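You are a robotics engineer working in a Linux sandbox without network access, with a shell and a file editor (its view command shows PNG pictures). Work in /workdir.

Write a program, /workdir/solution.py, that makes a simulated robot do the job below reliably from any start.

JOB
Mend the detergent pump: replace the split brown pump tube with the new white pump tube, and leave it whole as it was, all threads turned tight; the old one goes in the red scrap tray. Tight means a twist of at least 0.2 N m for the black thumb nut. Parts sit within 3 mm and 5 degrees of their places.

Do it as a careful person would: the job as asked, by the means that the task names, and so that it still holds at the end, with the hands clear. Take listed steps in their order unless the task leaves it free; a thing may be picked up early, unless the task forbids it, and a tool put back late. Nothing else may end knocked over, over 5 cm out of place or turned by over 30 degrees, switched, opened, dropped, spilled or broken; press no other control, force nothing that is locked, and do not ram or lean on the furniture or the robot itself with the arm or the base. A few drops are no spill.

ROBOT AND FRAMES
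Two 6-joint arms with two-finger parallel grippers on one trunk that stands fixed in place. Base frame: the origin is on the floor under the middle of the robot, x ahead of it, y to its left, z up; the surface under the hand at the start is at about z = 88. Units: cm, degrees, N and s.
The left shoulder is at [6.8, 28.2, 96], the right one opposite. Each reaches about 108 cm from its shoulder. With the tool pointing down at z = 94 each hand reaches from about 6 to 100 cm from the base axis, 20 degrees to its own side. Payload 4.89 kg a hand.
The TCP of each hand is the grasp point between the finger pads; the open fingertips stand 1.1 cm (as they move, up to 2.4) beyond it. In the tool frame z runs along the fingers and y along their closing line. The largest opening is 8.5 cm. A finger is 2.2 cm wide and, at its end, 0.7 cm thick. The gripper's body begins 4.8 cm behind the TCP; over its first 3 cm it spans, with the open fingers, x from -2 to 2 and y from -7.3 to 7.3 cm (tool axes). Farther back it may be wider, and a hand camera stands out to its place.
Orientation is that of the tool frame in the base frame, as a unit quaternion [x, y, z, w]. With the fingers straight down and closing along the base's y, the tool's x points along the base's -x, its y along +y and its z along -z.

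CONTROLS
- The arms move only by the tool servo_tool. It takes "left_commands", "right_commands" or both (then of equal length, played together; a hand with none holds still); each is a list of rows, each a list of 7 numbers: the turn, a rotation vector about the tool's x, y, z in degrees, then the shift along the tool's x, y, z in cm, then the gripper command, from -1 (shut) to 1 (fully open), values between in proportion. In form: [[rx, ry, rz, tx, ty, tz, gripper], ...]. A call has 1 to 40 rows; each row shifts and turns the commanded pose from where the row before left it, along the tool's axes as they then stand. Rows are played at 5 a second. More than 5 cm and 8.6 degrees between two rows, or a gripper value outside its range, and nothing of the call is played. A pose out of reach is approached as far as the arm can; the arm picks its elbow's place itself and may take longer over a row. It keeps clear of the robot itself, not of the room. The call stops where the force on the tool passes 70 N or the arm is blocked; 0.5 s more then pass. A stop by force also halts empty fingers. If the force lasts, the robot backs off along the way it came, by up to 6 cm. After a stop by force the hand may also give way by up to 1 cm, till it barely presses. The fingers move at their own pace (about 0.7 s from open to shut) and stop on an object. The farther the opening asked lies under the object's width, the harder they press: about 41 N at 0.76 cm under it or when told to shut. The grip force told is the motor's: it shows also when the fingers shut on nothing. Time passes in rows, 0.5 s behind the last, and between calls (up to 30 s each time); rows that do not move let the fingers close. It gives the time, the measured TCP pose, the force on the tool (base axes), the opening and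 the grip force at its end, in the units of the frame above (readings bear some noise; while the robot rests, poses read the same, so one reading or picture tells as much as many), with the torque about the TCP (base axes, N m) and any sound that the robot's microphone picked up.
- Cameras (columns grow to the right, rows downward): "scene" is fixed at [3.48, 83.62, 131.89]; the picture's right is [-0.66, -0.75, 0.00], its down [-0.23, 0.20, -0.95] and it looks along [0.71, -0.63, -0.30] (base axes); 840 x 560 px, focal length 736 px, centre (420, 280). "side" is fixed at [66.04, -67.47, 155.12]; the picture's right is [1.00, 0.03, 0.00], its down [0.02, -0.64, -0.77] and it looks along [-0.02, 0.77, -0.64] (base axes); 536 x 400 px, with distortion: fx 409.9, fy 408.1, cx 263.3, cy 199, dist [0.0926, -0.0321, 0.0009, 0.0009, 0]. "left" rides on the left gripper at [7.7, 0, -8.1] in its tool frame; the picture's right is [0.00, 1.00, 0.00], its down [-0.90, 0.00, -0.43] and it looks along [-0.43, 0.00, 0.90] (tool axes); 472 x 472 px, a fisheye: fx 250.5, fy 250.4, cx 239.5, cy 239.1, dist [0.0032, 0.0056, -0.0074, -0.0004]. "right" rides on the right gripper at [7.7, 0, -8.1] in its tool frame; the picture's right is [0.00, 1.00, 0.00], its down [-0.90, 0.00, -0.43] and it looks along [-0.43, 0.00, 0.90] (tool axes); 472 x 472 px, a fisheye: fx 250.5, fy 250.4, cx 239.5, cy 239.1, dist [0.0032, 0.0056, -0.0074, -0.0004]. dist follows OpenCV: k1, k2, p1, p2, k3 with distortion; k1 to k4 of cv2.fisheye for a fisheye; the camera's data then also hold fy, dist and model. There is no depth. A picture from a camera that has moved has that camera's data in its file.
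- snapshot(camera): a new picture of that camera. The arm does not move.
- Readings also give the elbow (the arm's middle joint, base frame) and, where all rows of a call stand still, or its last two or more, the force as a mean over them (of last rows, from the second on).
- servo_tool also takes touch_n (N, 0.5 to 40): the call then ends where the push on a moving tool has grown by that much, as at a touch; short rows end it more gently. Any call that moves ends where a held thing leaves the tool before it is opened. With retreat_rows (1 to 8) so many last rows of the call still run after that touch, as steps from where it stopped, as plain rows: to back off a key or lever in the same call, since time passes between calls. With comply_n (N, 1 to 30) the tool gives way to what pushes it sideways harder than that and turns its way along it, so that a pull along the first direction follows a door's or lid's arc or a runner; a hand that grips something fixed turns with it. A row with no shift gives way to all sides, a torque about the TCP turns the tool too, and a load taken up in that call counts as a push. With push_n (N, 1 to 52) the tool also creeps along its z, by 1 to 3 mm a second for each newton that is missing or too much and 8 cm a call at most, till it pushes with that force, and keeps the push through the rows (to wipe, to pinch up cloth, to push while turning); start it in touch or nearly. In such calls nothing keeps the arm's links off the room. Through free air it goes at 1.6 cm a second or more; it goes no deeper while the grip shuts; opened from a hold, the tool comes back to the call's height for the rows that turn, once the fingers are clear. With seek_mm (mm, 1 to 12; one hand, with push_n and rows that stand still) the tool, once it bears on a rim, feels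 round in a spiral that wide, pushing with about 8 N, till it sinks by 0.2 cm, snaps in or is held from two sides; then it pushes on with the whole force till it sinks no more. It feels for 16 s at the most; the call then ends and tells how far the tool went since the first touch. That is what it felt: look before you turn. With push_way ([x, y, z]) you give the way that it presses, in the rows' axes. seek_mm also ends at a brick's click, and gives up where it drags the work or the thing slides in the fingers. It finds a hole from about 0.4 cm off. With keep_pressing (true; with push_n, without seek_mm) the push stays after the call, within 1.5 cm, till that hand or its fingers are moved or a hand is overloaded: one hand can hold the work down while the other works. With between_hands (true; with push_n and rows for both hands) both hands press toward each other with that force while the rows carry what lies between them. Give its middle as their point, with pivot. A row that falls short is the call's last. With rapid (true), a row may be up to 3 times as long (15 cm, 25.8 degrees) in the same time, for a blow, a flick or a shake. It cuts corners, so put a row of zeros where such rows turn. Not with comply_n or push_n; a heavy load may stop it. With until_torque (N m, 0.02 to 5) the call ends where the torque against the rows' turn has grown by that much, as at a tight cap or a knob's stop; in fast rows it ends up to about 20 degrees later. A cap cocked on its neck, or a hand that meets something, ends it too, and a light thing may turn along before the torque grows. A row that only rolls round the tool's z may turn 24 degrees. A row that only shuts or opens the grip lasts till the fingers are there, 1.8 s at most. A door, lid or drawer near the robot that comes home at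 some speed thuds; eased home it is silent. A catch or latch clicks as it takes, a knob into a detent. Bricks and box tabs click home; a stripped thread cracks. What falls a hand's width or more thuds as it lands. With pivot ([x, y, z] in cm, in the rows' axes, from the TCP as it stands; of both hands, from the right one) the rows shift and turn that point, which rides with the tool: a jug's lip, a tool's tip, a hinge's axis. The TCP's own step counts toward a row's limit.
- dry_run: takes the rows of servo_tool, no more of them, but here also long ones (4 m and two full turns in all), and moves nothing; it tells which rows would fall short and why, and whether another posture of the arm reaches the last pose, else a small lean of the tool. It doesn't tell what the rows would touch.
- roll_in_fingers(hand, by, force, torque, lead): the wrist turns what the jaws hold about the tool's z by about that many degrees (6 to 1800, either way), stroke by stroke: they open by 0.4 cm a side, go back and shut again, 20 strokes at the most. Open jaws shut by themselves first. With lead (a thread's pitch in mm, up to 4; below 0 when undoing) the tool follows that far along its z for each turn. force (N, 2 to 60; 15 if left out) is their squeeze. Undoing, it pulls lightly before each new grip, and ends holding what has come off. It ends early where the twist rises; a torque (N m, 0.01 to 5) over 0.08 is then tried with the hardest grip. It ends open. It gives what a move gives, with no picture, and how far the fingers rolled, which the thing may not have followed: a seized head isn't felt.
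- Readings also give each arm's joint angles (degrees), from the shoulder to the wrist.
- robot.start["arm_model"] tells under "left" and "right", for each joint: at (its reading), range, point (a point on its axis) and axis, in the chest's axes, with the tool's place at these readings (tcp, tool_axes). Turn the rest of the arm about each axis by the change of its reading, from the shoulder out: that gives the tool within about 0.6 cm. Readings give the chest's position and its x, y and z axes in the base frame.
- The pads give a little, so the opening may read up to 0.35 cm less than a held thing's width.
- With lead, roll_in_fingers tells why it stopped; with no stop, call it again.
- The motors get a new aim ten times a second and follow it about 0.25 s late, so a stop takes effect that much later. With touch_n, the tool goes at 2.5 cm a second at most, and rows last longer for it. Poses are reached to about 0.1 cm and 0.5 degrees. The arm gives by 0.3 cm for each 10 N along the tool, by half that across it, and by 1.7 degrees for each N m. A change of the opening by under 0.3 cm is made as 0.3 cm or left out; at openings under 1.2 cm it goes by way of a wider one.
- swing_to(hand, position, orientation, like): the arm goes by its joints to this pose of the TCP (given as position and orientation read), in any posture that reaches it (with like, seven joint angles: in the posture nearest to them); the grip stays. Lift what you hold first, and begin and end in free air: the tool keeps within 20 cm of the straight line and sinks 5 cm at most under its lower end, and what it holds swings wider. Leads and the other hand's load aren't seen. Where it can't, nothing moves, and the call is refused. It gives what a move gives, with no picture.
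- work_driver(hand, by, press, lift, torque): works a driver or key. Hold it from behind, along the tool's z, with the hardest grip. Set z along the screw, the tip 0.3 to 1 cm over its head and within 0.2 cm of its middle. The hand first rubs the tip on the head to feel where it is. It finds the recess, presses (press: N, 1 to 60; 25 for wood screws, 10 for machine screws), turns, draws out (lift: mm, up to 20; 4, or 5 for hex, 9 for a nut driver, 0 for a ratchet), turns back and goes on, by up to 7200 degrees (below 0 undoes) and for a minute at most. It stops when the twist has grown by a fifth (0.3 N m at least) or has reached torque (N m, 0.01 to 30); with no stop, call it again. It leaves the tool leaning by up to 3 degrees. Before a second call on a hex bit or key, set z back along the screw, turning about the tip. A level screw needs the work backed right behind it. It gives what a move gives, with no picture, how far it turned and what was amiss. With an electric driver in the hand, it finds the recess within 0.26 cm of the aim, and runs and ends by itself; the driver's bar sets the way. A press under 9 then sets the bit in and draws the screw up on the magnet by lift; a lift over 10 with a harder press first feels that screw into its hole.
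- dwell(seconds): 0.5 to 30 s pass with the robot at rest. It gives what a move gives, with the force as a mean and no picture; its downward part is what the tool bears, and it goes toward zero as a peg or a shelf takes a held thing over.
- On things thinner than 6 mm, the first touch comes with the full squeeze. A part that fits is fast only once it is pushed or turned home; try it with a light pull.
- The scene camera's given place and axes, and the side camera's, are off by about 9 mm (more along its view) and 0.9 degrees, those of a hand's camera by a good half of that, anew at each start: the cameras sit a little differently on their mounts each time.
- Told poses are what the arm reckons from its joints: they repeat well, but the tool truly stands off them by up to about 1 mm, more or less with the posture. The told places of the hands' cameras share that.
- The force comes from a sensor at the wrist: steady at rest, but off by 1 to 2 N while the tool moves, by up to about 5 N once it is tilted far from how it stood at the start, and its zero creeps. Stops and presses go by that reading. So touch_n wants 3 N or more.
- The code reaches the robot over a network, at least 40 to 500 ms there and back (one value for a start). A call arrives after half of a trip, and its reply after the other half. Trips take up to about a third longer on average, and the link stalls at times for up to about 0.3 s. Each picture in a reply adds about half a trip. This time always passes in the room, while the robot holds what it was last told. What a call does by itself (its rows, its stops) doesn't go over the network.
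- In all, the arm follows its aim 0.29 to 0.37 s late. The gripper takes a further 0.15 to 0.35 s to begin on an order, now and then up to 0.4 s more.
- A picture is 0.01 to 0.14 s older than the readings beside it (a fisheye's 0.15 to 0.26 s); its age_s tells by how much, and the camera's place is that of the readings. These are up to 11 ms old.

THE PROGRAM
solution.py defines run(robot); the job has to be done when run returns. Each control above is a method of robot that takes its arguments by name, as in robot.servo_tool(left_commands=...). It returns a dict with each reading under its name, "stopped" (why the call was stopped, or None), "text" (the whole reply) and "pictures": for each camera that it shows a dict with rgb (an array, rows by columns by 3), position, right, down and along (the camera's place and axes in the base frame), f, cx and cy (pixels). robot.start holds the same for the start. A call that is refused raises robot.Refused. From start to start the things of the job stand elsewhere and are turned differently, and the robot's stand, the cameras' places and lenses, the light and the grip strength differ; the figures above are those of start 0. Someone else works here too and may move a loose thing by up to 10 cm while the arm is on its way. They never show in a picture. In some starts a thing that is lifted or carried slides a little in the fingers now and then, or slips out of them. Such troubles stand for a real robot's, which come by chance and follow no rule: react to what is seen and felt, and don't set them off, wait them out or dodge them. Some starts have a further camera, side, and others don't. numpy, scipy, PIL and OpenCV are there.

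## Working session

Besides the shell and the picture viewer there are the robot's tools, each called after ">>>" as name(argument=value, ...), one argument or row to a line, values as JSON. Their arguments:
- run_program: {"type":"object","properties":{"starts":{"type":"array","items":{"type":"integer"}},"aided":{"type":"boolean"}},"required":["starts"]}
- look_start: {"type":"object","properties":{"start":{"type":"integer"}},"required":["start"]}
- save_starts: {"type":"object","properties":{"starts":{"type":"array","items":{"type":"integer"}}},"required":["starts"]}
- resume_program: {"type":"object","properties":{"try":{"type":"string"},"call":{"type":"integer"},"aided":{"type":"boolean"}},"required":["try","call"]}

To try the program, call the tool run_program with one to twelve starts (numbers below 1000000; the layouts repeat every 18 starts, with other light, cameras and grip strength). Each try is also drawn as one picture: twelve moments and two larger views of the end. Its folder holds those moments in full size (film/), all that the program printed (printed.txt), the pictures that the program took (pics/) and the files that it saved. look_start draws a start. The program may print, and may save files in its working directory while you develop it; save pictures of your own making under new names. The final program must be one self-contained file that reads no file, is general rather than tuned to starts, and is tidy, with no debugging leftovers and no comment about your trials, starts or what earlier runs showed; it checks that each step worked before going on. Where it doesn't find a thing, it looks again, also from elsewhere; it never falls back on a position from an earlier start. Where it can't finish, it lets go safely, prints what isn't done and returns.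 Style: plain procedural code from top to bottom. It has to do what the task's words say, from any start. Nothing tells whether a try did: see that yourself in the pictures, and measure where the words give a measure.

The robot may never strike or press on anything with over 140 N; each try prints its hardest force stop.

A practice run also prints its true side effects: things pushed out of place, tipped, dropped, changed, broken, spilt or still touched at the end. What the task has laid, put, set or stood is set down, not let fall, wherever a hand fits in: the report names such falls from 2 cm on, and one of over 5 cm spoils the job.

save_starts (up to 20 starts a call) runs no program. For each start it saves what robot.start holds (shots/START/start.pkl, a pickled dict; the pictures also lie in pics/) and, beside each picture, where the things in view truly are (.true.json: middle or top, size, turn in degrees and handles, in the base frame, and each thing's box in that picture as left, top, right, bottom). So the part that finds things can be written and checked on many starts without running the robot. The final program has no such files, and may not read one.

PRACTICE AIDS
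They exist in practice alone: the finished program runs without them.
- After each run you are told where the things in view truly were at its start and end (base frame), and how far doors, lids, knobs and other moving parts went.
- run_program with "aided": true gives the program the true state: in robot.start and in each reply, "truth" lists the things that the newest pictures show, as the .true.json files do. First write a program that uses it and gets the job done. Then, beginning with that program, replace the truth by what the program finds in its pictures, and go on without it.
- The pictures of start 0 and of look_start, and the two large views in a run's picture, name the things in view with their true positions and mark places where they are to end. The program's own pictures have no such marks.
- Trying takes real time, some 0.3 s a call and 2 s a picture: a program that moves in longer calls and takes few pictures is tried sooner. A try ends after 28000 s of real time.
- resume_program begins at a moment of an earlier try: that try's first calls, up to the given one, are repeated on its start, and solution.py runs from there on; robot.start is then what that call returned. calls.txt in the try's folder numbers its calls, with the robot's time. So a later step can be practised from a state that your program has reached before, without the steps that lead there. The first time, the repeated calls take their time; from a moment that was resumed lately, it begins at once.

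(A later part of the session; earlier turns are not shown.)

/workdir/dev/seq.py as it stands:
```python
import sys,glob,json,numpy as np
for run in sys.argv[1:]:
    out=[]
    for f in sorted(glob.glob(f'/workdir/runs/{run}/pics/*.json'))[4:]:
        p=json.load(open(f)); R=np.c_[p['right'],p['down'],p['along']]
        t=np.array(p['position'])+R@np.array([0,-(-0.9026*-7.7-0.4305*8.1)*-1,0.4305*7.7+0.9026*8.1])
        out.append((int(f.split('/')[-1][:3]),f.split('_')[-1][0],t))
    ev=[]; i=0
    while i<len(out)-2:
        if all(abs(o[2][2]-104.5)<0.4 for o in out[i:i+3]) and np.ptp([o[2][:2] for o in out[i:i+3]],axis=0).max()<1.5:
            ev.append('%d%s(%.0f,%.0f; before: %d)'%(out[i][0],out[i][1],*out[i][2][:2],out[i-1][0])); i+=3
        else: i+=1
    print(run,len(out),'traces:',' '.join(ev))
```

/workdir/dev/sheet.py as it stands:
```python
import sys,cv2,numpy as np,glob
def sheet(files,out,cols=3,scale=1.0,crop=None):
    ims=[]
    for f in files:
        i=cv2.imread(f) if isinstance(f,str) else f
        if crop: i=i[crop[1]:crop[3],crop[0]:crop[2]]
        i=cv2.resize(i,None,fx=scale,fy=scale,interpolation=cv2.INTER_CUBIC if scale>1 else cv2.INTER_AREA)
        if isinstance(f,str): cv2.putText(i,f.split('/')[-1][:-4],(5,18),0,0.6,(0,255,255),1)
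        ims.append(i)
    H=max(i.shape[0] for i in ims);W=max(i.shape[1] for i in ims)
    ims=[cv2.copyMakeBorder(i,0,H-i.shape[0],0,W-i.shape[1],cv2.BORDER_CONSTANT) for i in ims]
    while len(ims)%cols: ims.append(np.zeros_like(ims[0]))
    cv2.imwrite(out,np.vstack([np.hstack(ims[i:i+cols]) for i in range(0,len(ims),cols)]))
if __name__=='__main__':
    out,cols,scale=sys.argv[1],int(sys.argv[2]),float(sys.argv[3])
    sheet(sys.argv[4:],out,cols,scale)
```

>>> run_program(
  starts=[3006,3007,3008,3009,3010,3011,3012,3013,3014,3015,3016,3017],
)

```text
start 3006: the program ran to its end; ended at 1237 s after 477 calls; force stops 0; side effects: none; picture: runs/036_start3006/film.png
truly, at the start (base frame, cm): detergent pump middle [68.1, 15.8, 92.5], turned -89.0 degrees; new white pump tube middle [64.7, 39.8, 90.5], turned 101.0 degrees; pump rotor middle [70.3, 15.8, 94.8], turned -89.0 degrees; clear pump cover middle [70.3, 15.8, 96.3], turned -89.0 degrees; black thumb nut middle [70.2, 21.0, 96.3], turned -89.0 degrees; black thumb nut middle [70.4, 10.6, 96.3], turned -89.0 degrees; split brown pump tube middle [69.0, 15.8, 94.9], turned -89.0 degrees; red scrap tray top [72.9, -19.1, 88.4], turned -120.0 degrees; red scrap tray middle [72.9, -19.1, 89.4], turned -120.0 degrees; spoon drawer middle [49.6, -10.0, 73.7], slid to 0.0 (shut 0.0, open 36.8); spares board middle [71.7, 35.9, 88.4], turned -119.0 degrees
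truly, at the end (base frame, cm): detergent pump middle [68.1, 15.9, 92.5], turned -89.0 degrees; new white pump tube middle [69.0, 15.9, 94.9], turned -89.0 degrees; pump rotor middle [70.3, 15.9, 94.8], turned -89.0 degrees; clear pump cover middle [70.4, 15.9, 96.3], turned -89.0 degrees; black thumb nut middle [70.2, 21.1, 96.3], turned 165.0 degrees; black thumb nut middle [70.4, 10.7, 96.3], turned 157.0 degrees; split brown pump tube middle [73.0, -18.5, 90.1], turned 8.0 degrees; red scrap tray top [72.9, -19.1, 88.4], turned -120.0 degrees; fork drawer middle [49.6, 39.3, 73.7], slid to 0.0 (shut 0.0, open 36.8); hardness meter middle [64.7, -52.3, 88.9], turned -93.0 degrees; test kit drawer middle [49.5, -59.2, 73.8], slid to 0.0 (shut 0.0, open 36.8); spares board middle [71.7, 35.9, 88.4], turned -119.0 degrees; probe thermometer middle [72.7, -52.3, 88.9], turned -86.0 degrees
truly, parts that move: spoon drawer slides from 0 (shut) to 368 (open) mm: 0 at the start, 0 to 0 on the way, 0 at the end; fork drawer slides from 0 (shut) to 368 (open) mm: 0 at the start, 0 to 0 on the way, 0 at the end; hardness meter power button slides from 0 (shut) to 4 (open) mm: -0 at the start, -0 to -0 on the way, -0 at the end; probe thermometer power button slides from 0 (shut) to 4 (open) mm: -0 at the start, -0 to -0 on the way, -0 at the end; test kit drawer slides from 0 (shut) to 368 (open) mm: 0 at the start, 0 to 0 on the way, 0 at the end
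The pump is mended.

start 3007: the program ran to its end; ended at 1188 s after 498 calls; force stops 0; side effects: none; picture: runs/036_start3007/film.png
truly, at the start (base frame, cm): detergent pump middle [80.9, 8.7, 92.5], turned -69.0 degrees; new white pump tube middle [85.7, 32.3, 90.5], turned 101.0 degrees; pump rotor middle [83.0, 9.5, 94.8], turned -69.0 degrees; clear pump cover middle [83.0, 9.5, 96.3], turned -69.0 degrees; black thumb nut middle [81.1, 14.3, 96.3], turned -69.0 degrees; black thumb nut middle [84.8, 4.6, 96.3], turned -69.0 degrees; split brown pump tube middle [81.7, 9.0, 94.9], turned -69.0 degrees; red scrap tray top [75.7, -26.8, 88.4], turned -116.0 degrees; spares board middle [80.9, 34.1, 88.4], turned -58.0 degrees
truly, at the end (base frame, cm): detergent pump middle [80.9, 8.7, 92.5], turned -69.0 degrees; new white pump tube middle [81.8, 9.0, 94.9], turned -69.0 degrees; pump rotor middle [83.0, 9.4, 94.8], turned -70.0 degrees; clear pump cover middle [83.1, 9.4, 96.3], turned -69.0 degrees; black thumb nut middle [81.2, 14.3, 96.3], turned 168.0 degrees; black thumb nut middle [84.8, 4.6, 96.3], turned 156.0 degrees; split brown pump tube middle [75.8, -26.2, 90.1], turned 2.0 degrees; red scrap tray top [75.7, -26.8, 88.4], turned -116.0 degrees; fork drawer middle [59.6, 39.3, 73.7], slid to 0.0 (shut 0.0, open 36.8)
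truly, parts that move: fork drawer slides from 0 (shut) to 368 (open) mm: 0 at the start, 0 to 0 on the way, 0 at the end; hardness meter power button slides from 0 (shut) to 4 (open) mm: -0 at the start, -0 to -0 on the way, -0 at the end; probe thermometer power button slides from 0 (shut) to 4 (open) mm: -0 at the start, -0 to -0 on the way, -0 at the end; test kit drawer slides from 0 (shut) to 368 (open) mm: 0 at the start, 0 to 0 on the way, 0 at the end; spoon drawer slides from 0 (shut) to 368 (open) mm: 0 at the start, 0 to 0 on the way, 0 at the end
The pump is mended.

start 3008: the program ran to its end; ended at 1030 s after 463 calls; force stops 0; side effects: none; picture: runs/036_start3008/film.png
truly, at the start (base frame, cm): detergent pump middle [79.6, 23.2, 92.5], turned -132.0 degrees; new white pump tube middle [77.4, 46.1, 90.5], turned -47.0 degrees; pump rotor middle [81.2, 21.7, 94.8], turned -132.0 degrees; clear pump cover middle [81.2, 21.7, 96.3], turned -132.0 degrees; black thumb nut middle [84.7, 25.6, 96.3], turned -132.0 degrees; black thumb nut middle [77.7, 17.8, 96.3], turned -132.0 degrees; split brown pump tube middle [80.2, 22.6, 94.9], turned -132.0 degrees; red scrap tray top [75.6, -13.9, 88.4], turned -106.0 degrees; spares board middle [81.2, 44.2, 88.4], turned -105.0 degrees; fork drawer middle [59.6, 44.3, 73.7], slid to 0.0 (shut 0.0, open 36.8)
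truly, at the end (base frame, cm): detergent pump middle [79.5, 23.2, 92.5], turned -132.0 degrees; new white pump tube middle [80.2, 22.6, 94.9], turned -132.0 degrees; pump rotor middle [81.2, 21.7, 94.8], turned -132.0 degrees; clear pump cover middle [81.2, 21.8, 96.3], turned -132.0 degrees; black thumb nut middle [84.6, 25.6, 96.3], turned 118.0 degrees; black thumb nut middle [77.7, 17.8, 96.3], turned 113.0 degrees; split brown pump tube middle [76.0, -14.6, 90.1], turned -169.0 degrees; red scrap tray top [75.6, -13.9, 88.4], turned -106.0 degrees; fork drawer middle [59.6, 44.3, 73.7], slid to 0.0 (shut 0.0, open 36.8); test kit drawer middle [59.5, -54.2, 73.8], slid to 0.0 (shut 0.0, open 36.8); hardness meter middle [74.7, -47.3, 88.9], turned -93.0 degrees; hardness meter power button middle [74.3, -55.4, 90.2], slid to -0.0 (shut 0.0, open 0.4)
truly, parts that move: fork drawer slides from 0 (shut) to 368 (open) mm: 0 at the start, 0 to 0 on the way, 0 at the end; hardness meter power button slides from 0 (shut) to 4 (open) mm: -0 at the start, -0 to -0 on the way, -0 at the end; probe thermometer power button slides from 0 (shut) to 4 (open) mm: -0 at the start, -0 to -0 on the way, -0 at the end; test kit drawer slides from 0 (shut) to 368 (open) mm: 0 at the start, 0 to 0 on the way, 0 at the end; spoon drawer slides from 0 (shut) to 368 (open) mm: 0 at the start, 0 to 0 on the way, 0 at the end
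The pump is mended.

start 3009: the program ran to its end; ended at 1406 s after 513 calls; force stops 0; side effects: none; picture: runs/036_start3009/film.png
truly, at the start (base frame, cm): detergent pump middle [82.0, 6.6, 92.5], turned -126.0 degrees; new white pump tube middle [74.5, 54.6, 90.2], turned -33.0 degrees; pump rotor middle [83.8, 5.3, 94.8], turned -126.0 degrees; clear pump cover middle [83.8, 5.3, 96.3], turned -126.0 degrees; black thumb nut middle [86.8, 9.5, 96.3], turned -126.0 degrees; black thumb nut middle [80.7, 1.1, 96.3], turned -126.0 degrees; split brown pump tube middle [82.7, 6.1, 94.9], turned -126.0 degrees; red scrap tray top [73.9, -18.3, 88.4], turned -82.0 degrees; red scrap tray middle [73.9, -18.3, 89.4], turned -82.0 degrees
truly, at the end (base frame, cm): detergent pump middle [82.0, 6.6, 92.5], turned -126.0 degrees; new white pump tube middle [82.8, 6.0, 94.9], turned -126.0 degrees; pump rotor middle [83.8, 5.3, 94.8], turned -126.0 degrees; clear pump cover middle [83.8, 5.3, 96.3], turned -127.0 degrees; black thumb nut middle [86.9, 9.5, 96.3], turned 111.0 degrees; black thumb nut middle [80.7, 1.1, 96.3], turned 110.0 degrees; split brown pump tube middle [74.1, -19.0, 90.1], turned -172.0 degrees; red scrap tray top [73.9, -18.3, 88.4], turned -82.0 degrees; fork drawer middle [59.6, 44.3, 73.7], slid to 0.0 (shut 0.0, open 36.8); test kit drawer middle [59.5, -54.2, 73.8], slid to 0.0 (shut 0.0, open 36.8); hardness meter middle [74.7, -47.3, 88.9], turned -93.0 degrees; hardness meter power button middle [74.3, -55.4, 90.2], slid to -0.0 (shut 0.0, open 0.4)
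truly, parts that move: fork drawer slides from 0 (shut) to 368 (open) mm: 0 at the start, 0 to 0 on the way, 0 at the end; hardness meter power button slides from 0 (shut) to 4 (open) mm: -0 at the start, -0 to -0 on the way, -0 at the end; probe thermometer power button slides from 0 (shut) to 4 (open) mm: -0 at the start, -0 to -0 on the way, -0 at the end; test kit drawer slides from 0 (shut) to 368 (open) mm: 0 at the start, 0 to 0 on the way, 0 at the end; spoon drawer slides from 0 (shut) to 368 (open) mm: 0 at the start, 0 to 0 on the way, 0 at the end
The pump is mended.

start 3010: the program ran to its end; ended at 1174 s after 510 calls; force stops 0; side effects: none; picture: runs/036_start3010/film.png
truly, at the start (base frame, cm): detergent pump middle [74.3, 26.4, 92.5], turned -102.0 degrees; new white pump tube middle [81.7, 50.0, 90.4], turned 171.0 degrees; pump rotor middle [76.4, 26.0, 94.8], turned -102.0 degrees; clear pump cover middle [76.4, 26.0, 96.3], turned -102.0 degrees; black thumb nut middle [77.5, 31.0, 96.3], turned -102.0 degrees; black thumb nut middle [75.4, 20.9, 96.3], turned -102.0 degrees; split brown pump tube middle [75.1, 26.2, 94.9], turned -102.0 degrees; red scrap tray top [74.4, -7.4, 88.4], turned -66.0 degrees; spares board middle [73.7, 47.9, 88.4], turned -79.0 degrees
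truly, at the end (base frame, cm): detergent pump middle [74.3, 26.4, 92.5], turned -102.0 degrees; new white pump tube middle [75.2, 26.2, 94.9], turned -102.0 degrees; pump rotor middle [76.4, 25.9, 94.8], turned -102.0 degrees; clear pump cover middle [76.5, 26.0, 96.3], turned -102.0 degrees; black thumb nut middle [77.5, 31.0, 96.3], turned 138.0 degrees; black thumb nut middle [75.3, 20.9, 96.3], turned 144.0 degrees; split brown pump tube middle [74.7, -8.0, 90.1], turned -163.0 degrees; red scrap tray top [74.4, -7.4, 88.4], turned -66.0 degrees; hardness meter middle [69.7, -42.3, 88.9], turned -93.0 degrees; hardness meter power button middle [69.3, -50.4, 90.2], slid to -0.0 (shut 0.0, open 0.4); test kit drawer middle [54.5, -49.2, 73.8], slid to 0.0 (shut 0.0, open 36.8); fork drawer middle [54.6, 49.3, 73.7], slid to 0.0 (shut 0.0, open 36.8); spares board middle [73.7, 47.9, 88.4], turned -79.0 degrees
truly, parts that move: fork drawer slides from 0 (shut) to 368 (open) mm: 0 at the start, 0 to 0 on the way, 0 at the end; hardness meter power button slides from 0 (shut) to 4 (open) mm: -0 at the start, -0 to -0 on the way, -0 at the end; probe thermometer power button slides from 0 (shut) to 4 (open) mm: -0 at the start, -0 to -0 on the way, -0 at the end; test kit drawer slides from 0 (shut) to 368 (open) mm: 0 at the start, 0 to 0 on the way, 0 at the end; spoon drawer slides from 0 (shut) to 368 (open) mm: 0 at the start, 0 to 0 on the way, 0 at the end
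The pump is mended.

start 3011: the program ran to its end; ended at 1005 s after 453 calls; force stops 0; side effects: none; picture: runs/036_start3011/film.png
truly, at the start (base frame, cm): detergent pump middle [60.2, 10.5, 92.5], turned -70.0 degrees; new white pump tube middle [62.1, 35.6, 90.5], turned 138.0 degrees; pump rotor middle [62.2, 11.2, 94.8], turned -70.0 degrees; clear pump cover middle [62.2, 11.2, 96.3], turned -70.0 degrees; black thumb nut middle [60.4, 16.1, 96.3], turned -70.0 degrees; black thumb nut middle [64.0, 6.4, 96.3], turned -70.0 degrees; split brown pump tube middle [61.0, 10.8, 94.9], turned -70.0 degrees; red scrap tray top [60.0, -22.5, 88.4], turned -112.0 degrees; spares board middle [64.8, 41.1, 88.4], turned -88.0 degrees; red scrap tray middle [60.0, -22.5, 89.4], turned -112.0 degrees
truly, at the end (base frame, cm): detergent pump middle [60.2, 10.5, 92.5], turned -70.0 degrees; new white pump tube middle [61.0, 10.8, 94.9], turned -70.0 degrees; pump rotor middle [62.3, 11.2, 94.8], turned -70.0 degrees; clear pump cover middle [62.3, 11.3, 96.3], turned -69.0 degrees; black thumb nut middle [60.4, 16.1, 96.3], turned 162.0 degrees; black thumb nut middle [64.0, 6.4, 96.3], turned 173.0 degrees; split brown pump tube middle [59.9, -21.8, 90.1], turned 7.0 degrees; red scrap tray top [60.0, -22.5, 88.4], turned -112.0 degrees; hardness meter middle [59.7, -52.3, 88.9], turned -93.0 degrees; spares board middle [64.8, 41.1, 88.4], turned -88.0 degrees; fork drawer middle [44.6, 39.3, 73.7], slid to 0.0 (shut 0.0, open 36.8); red scrap tray middle [60.0, -22.5, 89.4], turned -112.0 degrees; test kit drawer middle [44.5, -59.2, 73.8], slid to 0.0 (shut 0.0, open 36.8); probe thermometer middle [67.7, -52.3, 88.9],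 turned -86.0 degrees; probe thermometer power button middle [68.2, -60.4, 90.2], slid to -0.0 (shut 0.0, open 0.4)
truly, parts that move: fork drawer slides from 0 (shut) to 368 (open) mm: 0 at the start, 0 to 0 on the way, 0 at the end; hardness meter power button slides from 0 (shut) to 4 (open) mm: -0 at the start, -0 to -0 on the way, -0 at the end; probe thermometer power button slides from 0 (shut) to 4 (open) mm: -0 at the start, -0 to -0 on the way, -0 at the end; spoon drawer slides from 0 (shut) to 368 (open) mm: 0 at the start, 0 to 0 on the way, 0 at the end; test kit drawer slides from 0 (shut) to 368 (open) mm: 0 at the start, 0 to 0 on the way, 0 at the end
The pump is mended.

start 3012: the program ran to its end; ended at 1128 s after 465 calls; force stops 0; side effects: none; picture: runs/036_start3012/film.png
truly, at the start (base frame, cm): detergent pump middle [77.5, 1.3, 92.5], turned -118.0 degrees; new white pump tube middle [74.7, 26.6, 90.5], turned 56.0 degrees; pump rotor middle [79.5, 0.3, 94.8], turned -118.0 degrees; clear pump cover middle [79.5, 0.3, 96.3], turned -118.0 degrees; black thumb nut middle [81.9, 4.8, 96.3], turned -118.0 degrees; black thumb nut middle [77.0, -4.3, 96.3], turned -118.0 degrees; split brown pump tube middle [78.3, 0.9, 94.9], turned -118.0 degrees; red scrap tray top [69.1, -38.3, 88.4], turned -58.0 degrees; spares board middle [68.2, 29.8, 88.4], turned -84.0 degrees; red scrap tray middle [69.1, -38.3, 89.4], turned -58.0 degrees; fork drawer middle [54.6, 29.3, 73.7], slid to 0.0 (shut 0.0, open 36.8)
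truly, at the end (base frame, cm): detergent pump middle [77.5, 1.3, 92.5], turned -118.0 degrees; new white pump tube middle [78.4, 0.8, 94.9], turned -118.0 degrees; pump rotor middle [79.5, 0.2, 94.8], turned -118.0 degrees; clear pump cover middle [79.5, 0.2, 96.3], turned -118.0 degrees; black thumb nut middle [82.0, 4.8, 96.3], turned 110.0 degrees; black thumb nut middle [77.0, -4.3, 96.3], turned 103.0 degrees; split brown pump tube middle [69.1, -39.0, 90.1], turned 171.0 degrees; red scrap tray top [69.1, -38.3, 88.4], turned -58.0 degrees; red scrap tray middle [69.1, -38.3, 89.4], turned -58.0 degrees; spares board middle [68.2, 29.8, 88.4], turned -84.0 degrees; fork drawer middle [54.6, 29.3, 73.7], slid to 0.0 (shut 0.0, open 36.8); spoon drawer middle [54.6, -20.0, 73.7], slid to 0.0 (shut 0.0, open 36.8)
truly, parts that move: fork drawer slides from 0 (shut) to 368 (open) mm: 0 at the start, 0 to 0 on the way, 0 at the end; hardness meter power button slides from 0 (shut) to 4 (open) mm: -0 at the start, -0 to -0 on the way, -0 at the end; spoon drawer slides from 0 (shut) to 368 (open) mm: 0 at the start, 0 to 0 on the way, 0 at the end; probe thermometer power button slides from 0 (shut) to 4 (open) mm: -0 at the start, -0 to -0 on the way, -0 at the end
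The pump is mended.

start 3013: the program ran to its end; ended at 1178 s after 505 calls; force stops 0; side effects: none; picture: runs/036_start3013/film.png
truly, at the start (base frame, cm): detergent pump middle [63.1, 25.4, 92.5], turned -33.0 degrees; new white pump tube middle [67.5, 43.0, 90.2], turned 96.0 degrees; pump rotor middle [64.3, 27.2, 94.8], turned -33.0 degrees; clear pump cover middle [64.3, 27.2, 96.3], turned -33.0 degrees; black thumb nut middle [59.9, 30.0, 96.3], turned -33.0 degrees; black thumb nut middle [68.6, 24.4, 96.3], turned -33.0 degrees; split brown pump tube middle [63.5, 26.1, 94.9], turned -33.0 degrees; red scrap tray top [64.5, -19.5, 88.4], turned -118.0 degrees; spares board middle [72.5, 50.7, 88.4], turned -84.0 degrees; detergent pump leaflet middle [95.0, 52.0, 101.3], turned -96.0 degrees
truly, at the end (base frame, cm): detergent pump middle [63.0, 25.3, 92.5], turned -33.0 degrees; new white pump tube middle [63.5, 26.1, 94.9], turned -33.0 degrees; pump rotor middle [64.2, 27.2, 94.8], turned -33.0 degrees; clear pump cover middle [64.3, 27.2, 96.3], turned -33.0 degrees; black thumb nut middle [59.9, 30.0, 96.3], turned -139.0 degrees; black thumb nut middle [68.6, 24.3, 96.3], turned -104.0 degrees; split brown pump tube middle [64.4, -18.8, 90.1], turned 9.0 degrees; red scrap tray top [64.5, -19.5, 88.4], turned -118.0 degrees; hardness meter middle [64.7, -42.3, 88.9], turned -93.0 degrees; hardness meter power button middle [64.3, -50.4, 90.2], slid to -0.0 (shut 0.0, open 0.4); test kit drawer middle [49.5, -49.2, 73.8], slid to 0.0 (shut 0.0, open 36.8); fork drawer middle [49.6, 49.3, 73.7], slid to 0.0 (shut 0.0, open 36.8); red scrap tray middle [64.5, -19.5, 89.4], turned -118.0 degrees; probe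 thermometer middle [72.7, -42.3, 88.9], turned -86.0 degrees; probe thermometer power button middle [73.2, -50.4, 90.2], slid to -0.0 (shut 0.0, open 0.4); spares board middle [72.5, 50.7, 88.4], turned -84.0 degrees
truly, parts that move: fork drawer slides from 0 (shut) to 368 (open) mm: 0 at the start, 0 to 0 on the way, 0 at the end; hardness meter power button slides from 0 (shut) to 4 (open) mm: -0 at the start, -0 to -0 on the way, -0 at the end; probe thermometer power button slides from 0 (shut) to 4 (open) mm: -0 at the start, -0 to -0 on the way, -0 at the end; spoon drawer slides from 0 (shut) to 368 (open) mm: 0 at the start, 0 to 0 on the way, 0 at the end; test kit drawer slides from 0 (shut) to 368 (open) mm: 0 at the start, 0 to 0 on the way, 0 at the end
The pump is mended.

start 3014: the program ran to its end; ended at 1052 s after 455 calls; force stops 0; side effects: none; picture: runs/036_start3014/film.png
truly, at the start (base frame, cm): detergent pump middle [79.7, 26.8, 92.5], turned -67.0 degrees; new white pump tube middle [81.7, 47.5, 90.5], turned 173.0 degrees; pump rotor middle [81.7, 27.6, 94.8], turned -67.0 degrees; clear pump cover middle [81.7, 27.6, 96.3], turned -67.0 degrees; black thumb nut middle [79.7, 32.4, 96.3], turned -67.0 degrees; black thumb nut middle [83.7, 22.9, 96.3], turned -67.0 degrees; split brown pump tube middle [80.5, 27.1, 94.9], turned -67.0 degrees; red scrap tray top [76.6, -13.8, 88.4], turned -110.0 degrees; red scrap tray middle [76.6, -13.8, 89.4], turned -110.0 degrees; spoon drawer middle [59.6, 0.0, 73.7], slid to 0.0 (shut 0.0, open 36.8)
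truly, at the end (base frame, cm): detergent pump middle [79.6, 26.8, 92.5], turned -67.0 degrees; new white pump tube middle [80.5, 27.1, 94.9], turned -67.0 degrees; pump rotor middle [81.7, 27.7, 94.8], turned -67.0 degrees; clear pump cover middle [81.7, 27.7, 96.3], turned -67.0 degrees; black thumb nut middle [79.6, 32.4, 96.3], turned -179.0 degrees; black thumb nut middle [83.7, 22.9, 96.3], turned 174.0 degrees; split brown pump tube middle [76.5, -13.2, 90.1], turned 12.0 degrees; red scrap tray top [76.6, -13.8, 88.4], turned -110.0 degrees; test kit drawer middle [59.5, -49.2, 73.8], slid to 0.0 (shut 0.0, open 36.8); fork drawer middle [59.6, 49.3, 73.7], slid to 0.0 (shut 0.0, open 36.8); hardness meter power button middle [74.3, -50.4, 90.2], slid to -0.0 (shut 0.0, open 0.4); hardness meter middle [74.7, -42.3, 88.9], turned -93.0 degrees
truly, parts that move: spoon drawer slides from 0 (shut) to 368 (open) mm: 0 at the start, 0 to 0 on the way, 0 at the end; fork drawer slides from 0 (shut) to 368 (open) mm: 0 at the start, 0 to 0 on the way, 0 at the end; hardness meter power button slides from 0 (shut) to 4 (open) mm: -0 at the start, -0 to -0 on the way, -0 at the end; probe thermometer power button slides from 0 (shut) to 4 (open) mm: -0 at the start, -0 to -0 on the way, -0 at the end; test kit drawer slides from 0 (shut) to 368 (open) mm: 0 at the start, 0 to 0 on the way, 0 at the end
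The pump is mended.

start 3015: the program ran to its end; ended at 1133 s after 490 calls; force stops 0; side effects: none; picture: runs/036_start3015/film.png
truly, at the start (base frame, cm): detergent pump middle [73.1, 4.7, 92.5], turned -31.0 degrees; new white pump tube middle [81.8, 34.9, 90.2], turned -64.0 degrees; pump rotor middle [74.2, 6.6, 94.8], turned -31.0 degrees; clear pump cover middle [74.2, 6.6, 96.3], turned -31.0 degrees; black thumb nut middle [69.8, 9.2, 96.3], turned -31.0 degrees; black thumb nut middle [78.7, 3.9, 96.3], turned -31.0 degrees; split brown pump tube middle [73.6, 5.4, 94.9], turned -31.0 degrees; red scrap tray top [77.0, -34.3, 88.4], turned -124.0 degrees; spares board middle [75.1, 26.1, 88.4], turned -91.0 degrees
truly, at the end (base frame, cm): detergent pump middle [73.1, 4.7, 92.5], turned -31.0 degrees; new white pump tube middle [73.6, 5.5, 94.9], turned -30.0 degrees; pump rotor middle [74.3, 6.6, 94.8], turned -31.0 degrees; clear pump cover middle [74.3, 6.5, 96.3], turned -31.0 degrees; black thumb nut middle [69.8, 9.2, 96.3], turned -159.0 degrees; black thumb nut middle [78.7, 3.9, 96.3], turned -154.0 degrees; split brown pump tube middle [77.2, -33.6, 90.1], turned -4.0 degrees; red scrap tray top [77.0, -34.3, 88.4], turned -124.0 degrees; fork drawer middle [59.6, 29.3, 73.7], slid to 0.0 (shut 0.0, open 36.8)
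truly, parts that move: fork drawer slides from 0 (shut) to 368 (open) mm: 0 at the start, 0 to 0 on the way, 0 at the end; spoon drawer slides from 0 (shut) to 368 (open) mm: 0 at the start, 0 to 0 on the way, 0 at the end; hardness meter power button slides from 0 (shut) to 4 (open) mm: -0 at the start, -0 to -0 on the way, -0 at the end; probe thermometer power button slides from 0 (shut) to 4 (open) mm: -0 at the start, -0 to -0 on the way, -0 at the end
The pump is mended.

start 3016: the program ran to its end; ended at 1085 s after 459 calls; force stops 0; side effects: none; picture: runs/036_start3016/film.png
truly, at the start (base frame, cm): detergent pump middle [63.4, 16.9, 92.5], turned -43.0 degrees; new white pump tube middle [71.3, 44.1, 90.5], turned -37.0 degrees; pump rotor middle [64.9, 18.5, 94.8], turned -43.0 degrees; clear pump cover middle [64.9, 18.5, 96.3], turned -43.0 degrees; black thumb nut middle [61.0, 22.0, 96.3], turned -43.0 degrees; black thumb nut middle [68.7, 15.0, 96.3], turned -43.0 degrees; split brown pump tube middle [64.0, 17.5, 94.9], turned -43.0 degrees; red scrap tray top [68.1, -15.0, 88.4], turned -107.0 degrees; red scrap tray middle [68.1, -15.0, 89.4], turned -107.0 degrees; spares board middle [71.5, 48.3, 88.4], turned -71.0 degrees
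truly, at the end (base frame, cm): detergent pump middle [63.3, 16.9, 92.5], turned -43.0 degrees; new white pump tube middle [63.9, 17.7, 94.9], turned -42.0 degrees; pump rotor middle [64.8, 18.5, 94.8], turned -43.0 degrees; clear pump cover middle [64.8, 18.5, 96.3], turned -42.0 degrees; black thumb nut middle [61.0, 22.1, 96.3], turned -147.0 degrees; black thumb nut middle [68.6, 15.0, 96.3], turned -158.0 degrees; split brown pump tube middle [68.0, -14.4, 90.1], turned 12.0 degrees; red scrap tray top [68.1, -15.0, 88.4], turned -107.0 degrees; hardness meter middle [64.7, -47.3, 88.9], turned -93.0 degrees; hardness meter power button middle [64.3, -55.4, 90.2], slid to -0.0 (shut 0.0, open 0.4); fork drawer middle [49.6, 44.3, 73.7], slid to 0.0 (shut 0.0, open 36.8); test kit drawer middle [49.5, -54.2, 73.8], slid to 0.0 (shut 0.0, open 36.8); spares board middle [71.5, 48.3, 88.4], turned -71.0 degrees; probe thermometer middle [72.7, -47.3, 88.9], turned -86.0 degrees; probe thermometer power button middle [73.2, -55.4, 90.2], slid to -0.0 (shut 0.0, open 0.4)
truly, parts that move: fork drawer slides from 0 (shut) to 368 (open) mm: 0 at the start, 0 to 0 on the way, 0 at the end; hardness meter power button slides from 0 (shut) to 4 (open) mm: -0 at the start, -0 to -0 on the way, -0 at the end; probe thermometer power button slides from 0 (shut) to 4 (open) mm: -0 at the start, -0 to -0 on the way, -0 at the end; spoon drawer slides from 0 (shut) to 368 (open) mm: 0 at the start, 0 to 0 on the way, 0 at the end; test kit drawer slides from 0 (shut) to 368 (open) mm: 0 at the start, 0 to 0 on the way, 0 at the end
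The pump is mended.

start 3017: the program ran to its end; ended at 1024 s after 465 calls; force stops 0; side effects: none; picture: runs/036_start3017/film.png
truly, at the start (base frame, cm): detergent pump middle [67.0, 10.1, 92.5], turned -140.0 degrees; new white pump tube middle [70.4, 37.6, 90.5], turned 121.0 degrees; pump rotor middle [68.4, 8.4, 94.8], turned -140.0 degrees; clear pump cover middle [68.4, 8.4, 96.3], turned -140.0 degrees; black thumb nut middle [72.4, 11.7, 96.3], turned -140.0 degrees; black thumb nut middle [64.4, 5.1, 96.3], turned -140.0 degrees; split brown pump tube middle [67.5, 9.4, 94.9], turned -140.0 degrees; red scrap tray top [77.4, -21.7, 88.4], turned -75.0 degrees; red scrap tray middle [77.4, -21.7, 89.4], turned -75.0 degrees; spares board middle [75.6, 33.7, 88.4], turned -104.0 degrees
truly, at the end (base frame, cm): detergent pump middle [67.0, 10.1, 92.5], turned -140.0 degrees; new white pump tube middle [67.6, 9.4, 94.9], turned -140.0 degrees; pump rotor middle [68.4, 8.4, 94.8], turned -140.0 degrees; clear pump cover middle [68.5, 8.4, 96.3], turned -141.0 degrees; black thumb nut middle [72.4, 11.7, 96.3], turned 111.0 degrees; black thumb nut middle [64.4, 5.0, 96.3], turned 106.0 degrees; split brown pump tube middle [77.7, -22.4, 90.1], turned -175.0 degrees; red scrap tray top [77.4, -21.7, 88.4], turned -75.0 degrees; fork drawer middle [54.6, 34.3, 73.7], slid to 0.0 (shut 0.0, open 36.8); hardness meter middle [69.7, -57.3, 88.9], turned -93.0 degrees; spares board middle [75.6, 33.7, 88.4], turned -104.0 degrees; hardness meter power button middle [69.3, -65.4, 90.2], slid to -0.0 (shut 0.0, open 0.4)
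truly, parts that move: fork drawer slides from 0 (shut) to 368 (open) mm: 0 at the start, 0 to 0 on the way, 0 at the end; hardness meter power button slides from 0 (shut) to 4 (open) mm: -0 at the start, -0 to -0 on the way, -0 at the end; probe thermometer power button slides from 0 (shut) to 4 (open) mm: -0 at the start, -0 to -0 on the way, -0 at the end; spoon drawer slides from 0 (shut) to 368 (open) mm: 0 at the start, 0 to 0 on the way, 0 at the end
The pump is mended.
```

>>> run_program(
  starts=[3018,3019,3020,3021,3022,3023],
)

```text
start 3018: the program ran to its end; ended at 1350 s after 512 calls; force stops 0; side effects: none; picture: runs/037_start3018/film.png
truly, at the start (base frame, cm): detergent pump middle [73.6, 22.6, 92.5], turned -89.0 degrees; new white pump tube middle [75.7, 40.6, 90.5], turned 130.0 degrees; pump rotor middle [75.8, 22.6, 94.8], turned -89.0 degrees; clear pump cover middle [75.8, 22.6, 96.3], turned -89.0 degrees; black thumb nut middle [75.8, 27.8, 96.3], turned -89.0 degrees; black thumb nut middle [75.9, 17.4, 96.3], turned -89.0 degrees; split brown pump tube middle [74.5, 22.6, 94.9], turned -89.0 degrees; red scrap tray top [81.1, -19.4, 88.4], turned -105.0 degrees
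truly, at the end (base frame, cm): detergent pump middle [73.6, 22.5, 92.5], turned -89.0 degrees; new white pump tube middle [74.6, 22.5, 94.9], turned -89.0 degrees; pump rotor middle [75.8, 22.6, 94.8], turned -89.0 degrees; clear pump cover middle [75.9, 22.5, 96.3], turned -89.0 degrees; black thumb nut middle [75.8, 27.8, 96.3], turned 161.0 degrees; black thumb nut middle [75.9, 17.4, 96.3], turned 163.0 degrees; split brown pump tube middle [81.0, -18.7, 90.1], turned 7.0 degrees; red scrap tray top [81.1, -19.4, 88.4], turned -105.0 degrees; fork drawer middle [59.6, 39.3, 73.7], slid to 0.0 (shut 0.0, open 36.8)
truly, parts that move: fork drawer slides from 0 (shut) to 368 (open) mm: 0 at the start, 0 to 0 on the way, 0 at the end; hardness meter power button slides from 0 (shut) to 4 (open) mm: -0 at the start, -0 to -0 on the way, -0 at the end; probe thermometer power button slides from 0 (shut) to 4 (open) mm: -0 at the start, -0 to -0 on the way, -0 at the end; test kit drawer slides from 0 (shut) to 368 (open) mm: 0 at the start, 0 to 0 on the way, 0 at the end; spoon drawer slides from 0 (shut) to 368 (open) mm: 0 at the start, 0 to 0 on the way, 0 at the end
The pump is mended.

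start 3019: the program ran to its end; ended at 1102 s after 459 calls; force stops 0; side effects: none; picture: runs/037_start3019/film.png
truly, at the start (base frame, cm): detergent pump middle [80.0, 19.2, 92.5], turned -62.0 degrees; new white pump tube middle [75.1, 36.5, 90.5], turned 170.0 degrees; pump rotor middle [81.9, 20.2, 94.8], turned -62.0 degrees; clear pump cover middle [81.9, 20.2, 96.3], turned -62.0 degrees; black thumb nut middle [79.5, 24.8, 96.3], turned -62.0 degrees; black thumb nut middle [84.4, 15.7, 96.3], turned -62.0 degrees; split brown pump tube middle [80.8, 19.6, 94.9], turned -62.0 degrees; red scrap tray top [74.3, -26.4, 88.4], turned -95.0 degrees; red scrap tray middle [74.3, -26.4, 89.4], turned -95.0 degrees
truly, at the end (base frame, cm): detergent pump middle [80.1, 19.3, 92.5], turned -62.0 degrees; new white pump tube middle [80.9, 19.8, 94.9], turned -62.0 degrees; pump rotor middle [82.1, 20.3, 94.8], turned -62.0 degrees; clear pump cover middle [82.0, 20.3, 96.3], turned -62.0 degrees; black thumb nut middle [79.5, 24.9, 96.3], turned 169.0 degrees; black thumb nut middle [84.5, 15.8, 96.3], turned -175.0 degrees; split brown pump tube middle [74.5, -25.8, 90.1], turned 2.0 degrees; red scrap tray top [74.3, -26.4, 88.4], turned -95.0 degrees; fork drawer middle [59.6, 39.3, 73.7], slid to 0.0 (shut 0.0, open 36.8)
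truly, parts that move: fork drawer slides from 0 (shut) to 368 (open) mm: 0 at the start, 0 to 0 on the way, 0 at the end; hardness meter power button slides from 0 (shut) to 4 (open) mm: -0 at the start, -0 to -0 on the way, -0 at the end; probe thermometer power button slides from 0 (shut) to 4 (open) mm: -0 at the start, -0 to -0 on the way, -0 at the end; test kit drawer slides from 0 (shut) to 368 (open) mm: 0 at the start, 0 to 0 on the way, 0 at the end; spoon drawer slides from 0 (shut) to 368 (open) mm: 0 at the start, 0 to 0 on the way, 0 at the end
The pump is mended.

start 3020: the program ran to its end; ended at 1065 s after 471 calls; force stops 0; side effects: none; picture: runs/037_start3020/film.png
truly, at the start (base frame, cm): detergent pump middle [68.6, 9.7, 92.5], turned -60.0 degrees; new white pump tube middle [85.9, 35.6, 89.7], turned -114.0 degrees; pump rotor middle [70.5, 10.8, 94.8], turned -60.0 degrees; clear pump cover middle [70.5, 10.8, 96.3], turned -60.0 degrees; black thumb nut middle [67.8, 15.3, 96.3], turned -60.0 degrees; black thumb nut middle [73.1, 6.3, 96.3], turned -60.0 degrees; split brown pump tube middle [69.3, 10.1, 94.9], turned -60.0 degrees; red scrap tray top [72.7, -17.2, 88.4], turned -83.0 degrees; spares board middle [69.8, 40.3, 88.4], turned -127.0 degrees
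truly, at the end (base frame, cm): detergent pump middle [68.5, 9.7, 92.5], turned -60.0 degrees; new white pump tube middle [69.3, 10.2, 94.9], turned -60.0 degrees; pump rotor middle [70.4, 10.8, 94.8], turned -59.0 degrees; clear pump cover middle [70.4, 10.7, 96.3], turned -59.0 degrees; black thumb nut middle [67.8, 15.3, 96.3], turned 158.0 degrees; black thumb nut middle [73.0, 6.3, 96.3], turned 152.0 degrees; split brown pump tube middle [72.5, -16.7, 90.1], turned 9.0 degrees; red scrap tray top [72.7, -17.2, 88.4], turned -83.0 degrees; spares board middle [69.8, 40.3, 88.4], turned -127.0 degrees; fork drawer middle [54.6, 44.3, 73.7], slid to 0.0 (shut 0.0, open 36.8); hardness meter middle [69.7, -47.3, 88.9], turned -93.0 degrees; hardness meter power button middle [69.3, -55.4, 90.2], slid to -0.0 (shut 0.0, open 0.4); test kit drawer middle [54.5, -54.2, 73.8], slid to 0.0 (shut 0.0, open 36.8)
truly, parts that move: fork drawer slides from 0 (shut) to 368 (open) mm: 0 at the start, 0 to 0 on the way, 0 at the end; hardness meter power button slides from 0 (shut) to 4 (open) mm: -0 at the start, -0 to -0 on the way, -0 at the end; probe thermometer power button slides from 0 (shut) to 4 (open) mm: -0 at the start, -0 to -0 on the way, -0 at the end; test kit drawer slides from 0 (shut) to 368 (open) mm: 0 at the start, 0 to 0 on the way, 0 at the end; spoon drawer slides from 0 (shut) to 368 (open) mm: 0 at the start, 0 to 0 on the way, 0 at the end
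The pump is mended.

start 3021: the program ran to its end; ended at 1098 s after 487 calls; force stops 0; side effects: none; picture: runs/037_start3021/film.png
truly, at the start (base frame, cm): detergent pump middle [69.5, 15.0, 92.5], turned -69.0 degrees; new white pump tube middle [72.2, 49.8, 90.3], turned 123.0 degrees; pump rotor middle [71.6, 15.8, 94.8], turned -69.0 degrees; clear pump cover middle [71.6, 15.8, 96.3], turned -69.0 degrees; black thumb nut middle [69.7, 20.6, 96.3], turned -69.0 degrees; black thumb nut middle [73.4, 10.9, 96.3], turned -69.0 degrees; split brown pump tube middle [70.3, 15.3, 94.9], turned -69.0 degrees; red scrap tray top [78.4, -18.9, 88.4], turned -67.0 degrees; red scrap tray middle [78.4, -18.9, 89.4], turned -67.0 degrees
truly, at the end (base frame, cm): detergent pump middle [69.5, 15.0, 92.5], turned -69.0 degrees; new white pump tube middle [70.4, 15.3, 94.9], turned -69.0 degrees; pump rotor middle [71.6, 15.8, 94.8], turned -69.0 degrees; clear pump cover middle [71.7, 15.8, 96.3], turned -69.0 degrees; black thumb nut middle [69.7, 20.7, 96.3], turned -168.0 degrees; black thumb nut middle [73.4, 11.0, 96.3], turned 163.0 degrees; split brown pump tube middle [78.5, -18.3, 90.1], turned 7.0 degrees; red scrap tray top [78.4, -18.9, 88.4], turned -67.0 degrees; fork drawer middle [59.6, 44.3, 73.7], slid to 0.0 (shut 0.0, open 36.8); test kit drawer middle [59.5, -54.2, 73.8], slid to 0.0 (shut 0.0, open 36.8); hardness meter middle [74.7, -47.3, 88.9], turned -93.0 degrees; hardness meter power button middle [74.3, -55.4, 90.2], slid to -0.0 (shut 0.0, open 0.4)
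truly, parts that move: fork drawer slides from 0 (shut) to 368 (open) mm: 0 at the start, 0 to 0 on the way, 0 at the end; hardness meter power button slides from 0 (shut) to 4 (open) mm: -0 at the start, -0 to -0 on the way, -0 at the end; probe thermometer power button slides from 0 (shut) to 4 (open) mm: -0 at the start, -0 to -0 on the way, -0 at the end; test kit drawer slides from 0 (shut) to 368 (open) mm: 0 at the start, 0 to 0 on the way, 0 at the end; spoon drawer slides from 0 (shut) to 368 (open) mm: 0 at the start, 0 to 0 on the way, 0 at the end
The pump is mended.

start 3022: the program ran to its end; ended at 1156 s after 453 calls; force stops 0; side effects: none; picture: runs/037_start3022/film.png
truly, at the start (base frame, cm): detergent pump middle [77.1, 12.6, 92.5], turned -122.0 degrees; new white pump tube middle [70.5, 30.2, 90.5], turned -176.0 degrees; pump rotor middle [79.0, 11.4, 94.8], turned -122.0 degrees; clear pump cover middle [79.0, 11.4, 96.3], turned -122.0 degrees; black thumb nut middle [81.7, 15.8, 96.3], turned -122.0 degrees; black thumb nut middle [76.2, 7.0, 96.3], turned -122.0 degrees; split brown pump tube middle [77.8, 12.1, 94.9], turned -122.0 degrees; red scrap tray top [68.0, -32.3, 88.4], turned -100.0 degrees; spares board middle [71.9, 35.6, 88.4], turned -86.0 degrees; red scrap tray middle [68.0, -32.3, 89.4], turned -100.0 degrees
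truly, at the end (base frame, cm): detergent pump middle [77.1, 12.6, 92.5], turned -122.0 degrees; new white pump tube middle [77.9, 12.1, 94.9], turned -122.0 degrees; pump rotor middle [79.0, 11.4, 94.8], turned -122.0 degrees; clear pump cover middle [79.0, 11.4, 96.3], turned -122.0 degrees; black thumb nut middle [81.7, 15.8, 96.3], turned 129.0 degrees; black thumb nut middle [76.2, 7.0, 96.3], turned 117.0 degrees; split brown pump tube middle [68.1, -32.9, 90.1], turned 177.0 degrees; red scrap tray top [68.0, -32.3, 88.4], turned -100.0 degrees; red scrap tray middle [68.0, -32.3, 89.4], turned -100.0 degrees; fork drawer middle [54.6, 34.3, 73.7], slid to 0.0 (shut 0.0, open 36.8); spares board middle [71.9, 35.6, 88.4], turned -86.0 degrees; hardness meter middle [69.7, -57.3, 88.9], turned -93.0 degrees; hardness meter power button middle [69.3, -65.4, 90.2], slid to -0.0 (shut 0.0, open 0.4)
truly, parts that move: fork drawer slides from 0 (shut) to 368 (open) mm: 0 at the start, 0 to 0 on the way, 0 at the end; hardness meter power button slides from 0 (shut) to 4 (open) mm: -0 at the start, -0 to -0 on the way, -0 at the end; probe thermometer power button slides from 0 (shut) to 4 (open) mm: -0 at the start, -0 to -0 on the way, -0 at the end; spoon drawer slides from 0 (shut) to 368 (open) mm: 0 at the start, 0 to 0 on the way, 0 at the end
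The pump is mended.

start 3023: the program ran to its end; ended at 1002 s after 461 calls; force stops 0; side effects: none; picture: runs/037_start3023/film.png
truly, at the start (base frame, cm): detergent pump middle [63.0, -2.8, 92.5], turned -65.0 degrees; new white pump tube middle [70.3, 31.4, 90.3], turned -21.0 degrees; pump rotor middle [65.0, -1.8, 94.8], turned -65.0 degrees; clear pump cover middle [65.0, -1.8, 96.3], turned -65.0 degrees; black thumb nut middle [62.8, 2.9, 96.3], turned -65.0 degrees; black thumb nut middle [67.2, -6.6, 96.3], turned -65.0 degrees; split brown pump tube middle [63.8, -2.4, 94.9], turned -65.0 degrees; red scrap tray top [61.9, -25.4, 88.4], turned -59.0 degrees; red scrap tray middle [61.9, -25.4, 89.4], turned -59.0 degrees
truly, at the end (base frame, cm): detergent pump middle [63.0, -2.7, 92.5], turned -65.0 degrees; new white pump tube middle [63.8, -2.3, 94.9], turned -65.0 degrees; pump rotor middle [65.0, -1.8, 94.8], turned -65.0 degrees; clear pump cover middle [65.0, -1.8, 96.3], turned -65.0 degrees; black thumb nut middle [62.8, 2.9, 96.3], turned 146.0 degrees; black thumb nut middle [67.2, -6.5, 96.3], turned -174.0 degrees; split brown pump tube middle [62.0, -24.8, 90.1], turned 3.0 degrees; red scrap tray top [61.9, -25.4, 88.4], turned -59.0 degrees; spares board middle [63.9, 35.7, 88.4], turned -76.0 degrees; fork drawer middle [44.6, 34.3, 73.7], slid to 0.0 (shut 0.0, open 36.8); red scrap tray middle [61.9, -25.4, 89.4], turned -59.0 degrees; hardness meter middle [59.7, -57.3, 88.9], turned -93.0 degrees; hardness meter power button middle [59.3, -65.4, 90.2], slid to -0.0 (shut 0.0, open 0.4); test kit drawer middle [44.4, -64.2, 73.8], slid to 0.0 (shut 0.0, open 36.8); probe thermometer middle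 [67.7, -57.3, 88.9], turned -86.0 degrees; spoon drawer middle [44.6, -15.0, 73.7], slid to 0.0 (shut 0.0, open 36.8)
truly, parts that move: fork drawer slides from 0 (shut) to 368 (open) mm: 0 at the start, 0 to 0 on the way, 0 at the end; hardness meter power button slides from 0 (shut) to 4 (open) mm: -0 at the start, -0 to -0 on the way, -0 at the end; probe thermometer power button slides from 0 (shut) to 4 (open) mm: -0 at the start, -0 to -0 on the way, -0 at the end; spoon drawer slides from 0 (shut) to 368 (open) mm: 0 at the start, 0 to 0 on the way, 0 at the end; test kit drawer slides from 0 (shut) to 368 (open) mm: 0 at the start, 0 to 0 on the way, 0 at the end
The pump is mended.
```

```bash
cd /workdir; cmp solution.py dev/final_v3.py && echo same; python dev/seq.py $(ls runs | grep '^036\|^037') | sed 's/traces: [0-9]*l([^)]*)//'
```

```text
same
036_start3006 58  349l(49,3; before: 337)
036_start3007 61  190l(62,-5; before: 177) 392l(62,7; before: 380)
036_start3008 55 
036_start3009 69  326l(74,54; before: 315) 336l(81,60; before: 332)
036_start3010 64  193l(56,12; before: 185) 307r(75,-8; before: 299)
036_start3011 55 
036_start3012 57 
036_start3013 63  109l(47,25; before: 58) 130l(44,26; before: 115)
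036_start3014 55 
036_start3015 61  194l(53,16; before: 185)
036_start3016 55 
036_start3017 56 
037_start3018 64  350l(56,7; before: 338) 371l(67,16; before: 357) 390l(62,12; before: 377)
037_start3019 55 
037_start3020 57 
037_start3021 64  439l(52,20; before: 429) 449l(52,12; before: 446) 524l(70,21; before: 521)
037_start3022 55 
037_start3023 55 
```

```bash
cd /workdir && cmp solution.py dev/final_v3.py && echo same && wc -l solution.py && python -m py_compile solution.py && echo compiles && ls -d */ | head -20 && cat dev/pc2.py
```

```text
same
1310 solution.py
compiles
__pycache__/
dev/
pics/
runs/
shots/
src/
start0/
import sys,cv2,glob
sys.path.insert(0,'/workdir/dev')
from sheet import sheet
cols,scale=int(sys.argv[1]),float(sys.argv[2]); ims=[]
for a in sys.argv[3:]:
    run,ns=a.split(':'); files=sorted(glob.glob(f'/workdir/runs/{run}/pics/*.png')); nums=[int(f.split('/')[-1].split('_')[0]) for f in files]
    for n in ns.split(','):
        k=nums.index(int(n.rstrip('+')))+n.count('+')
        im=cv2.imread(files[k])[:340,40:432]; im=cv2.resize(im,None,fx=scale,fy=scale,interpolation=cv2.INTER_AREA)
        cv2.putText(im,f'{run[9:]}:{nums[k]}',(5,18),0,0.6,(0,0,255),2); ims.append(im)
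sheet(ims,'/workdir/pics/a.png',cols,1.0)
```

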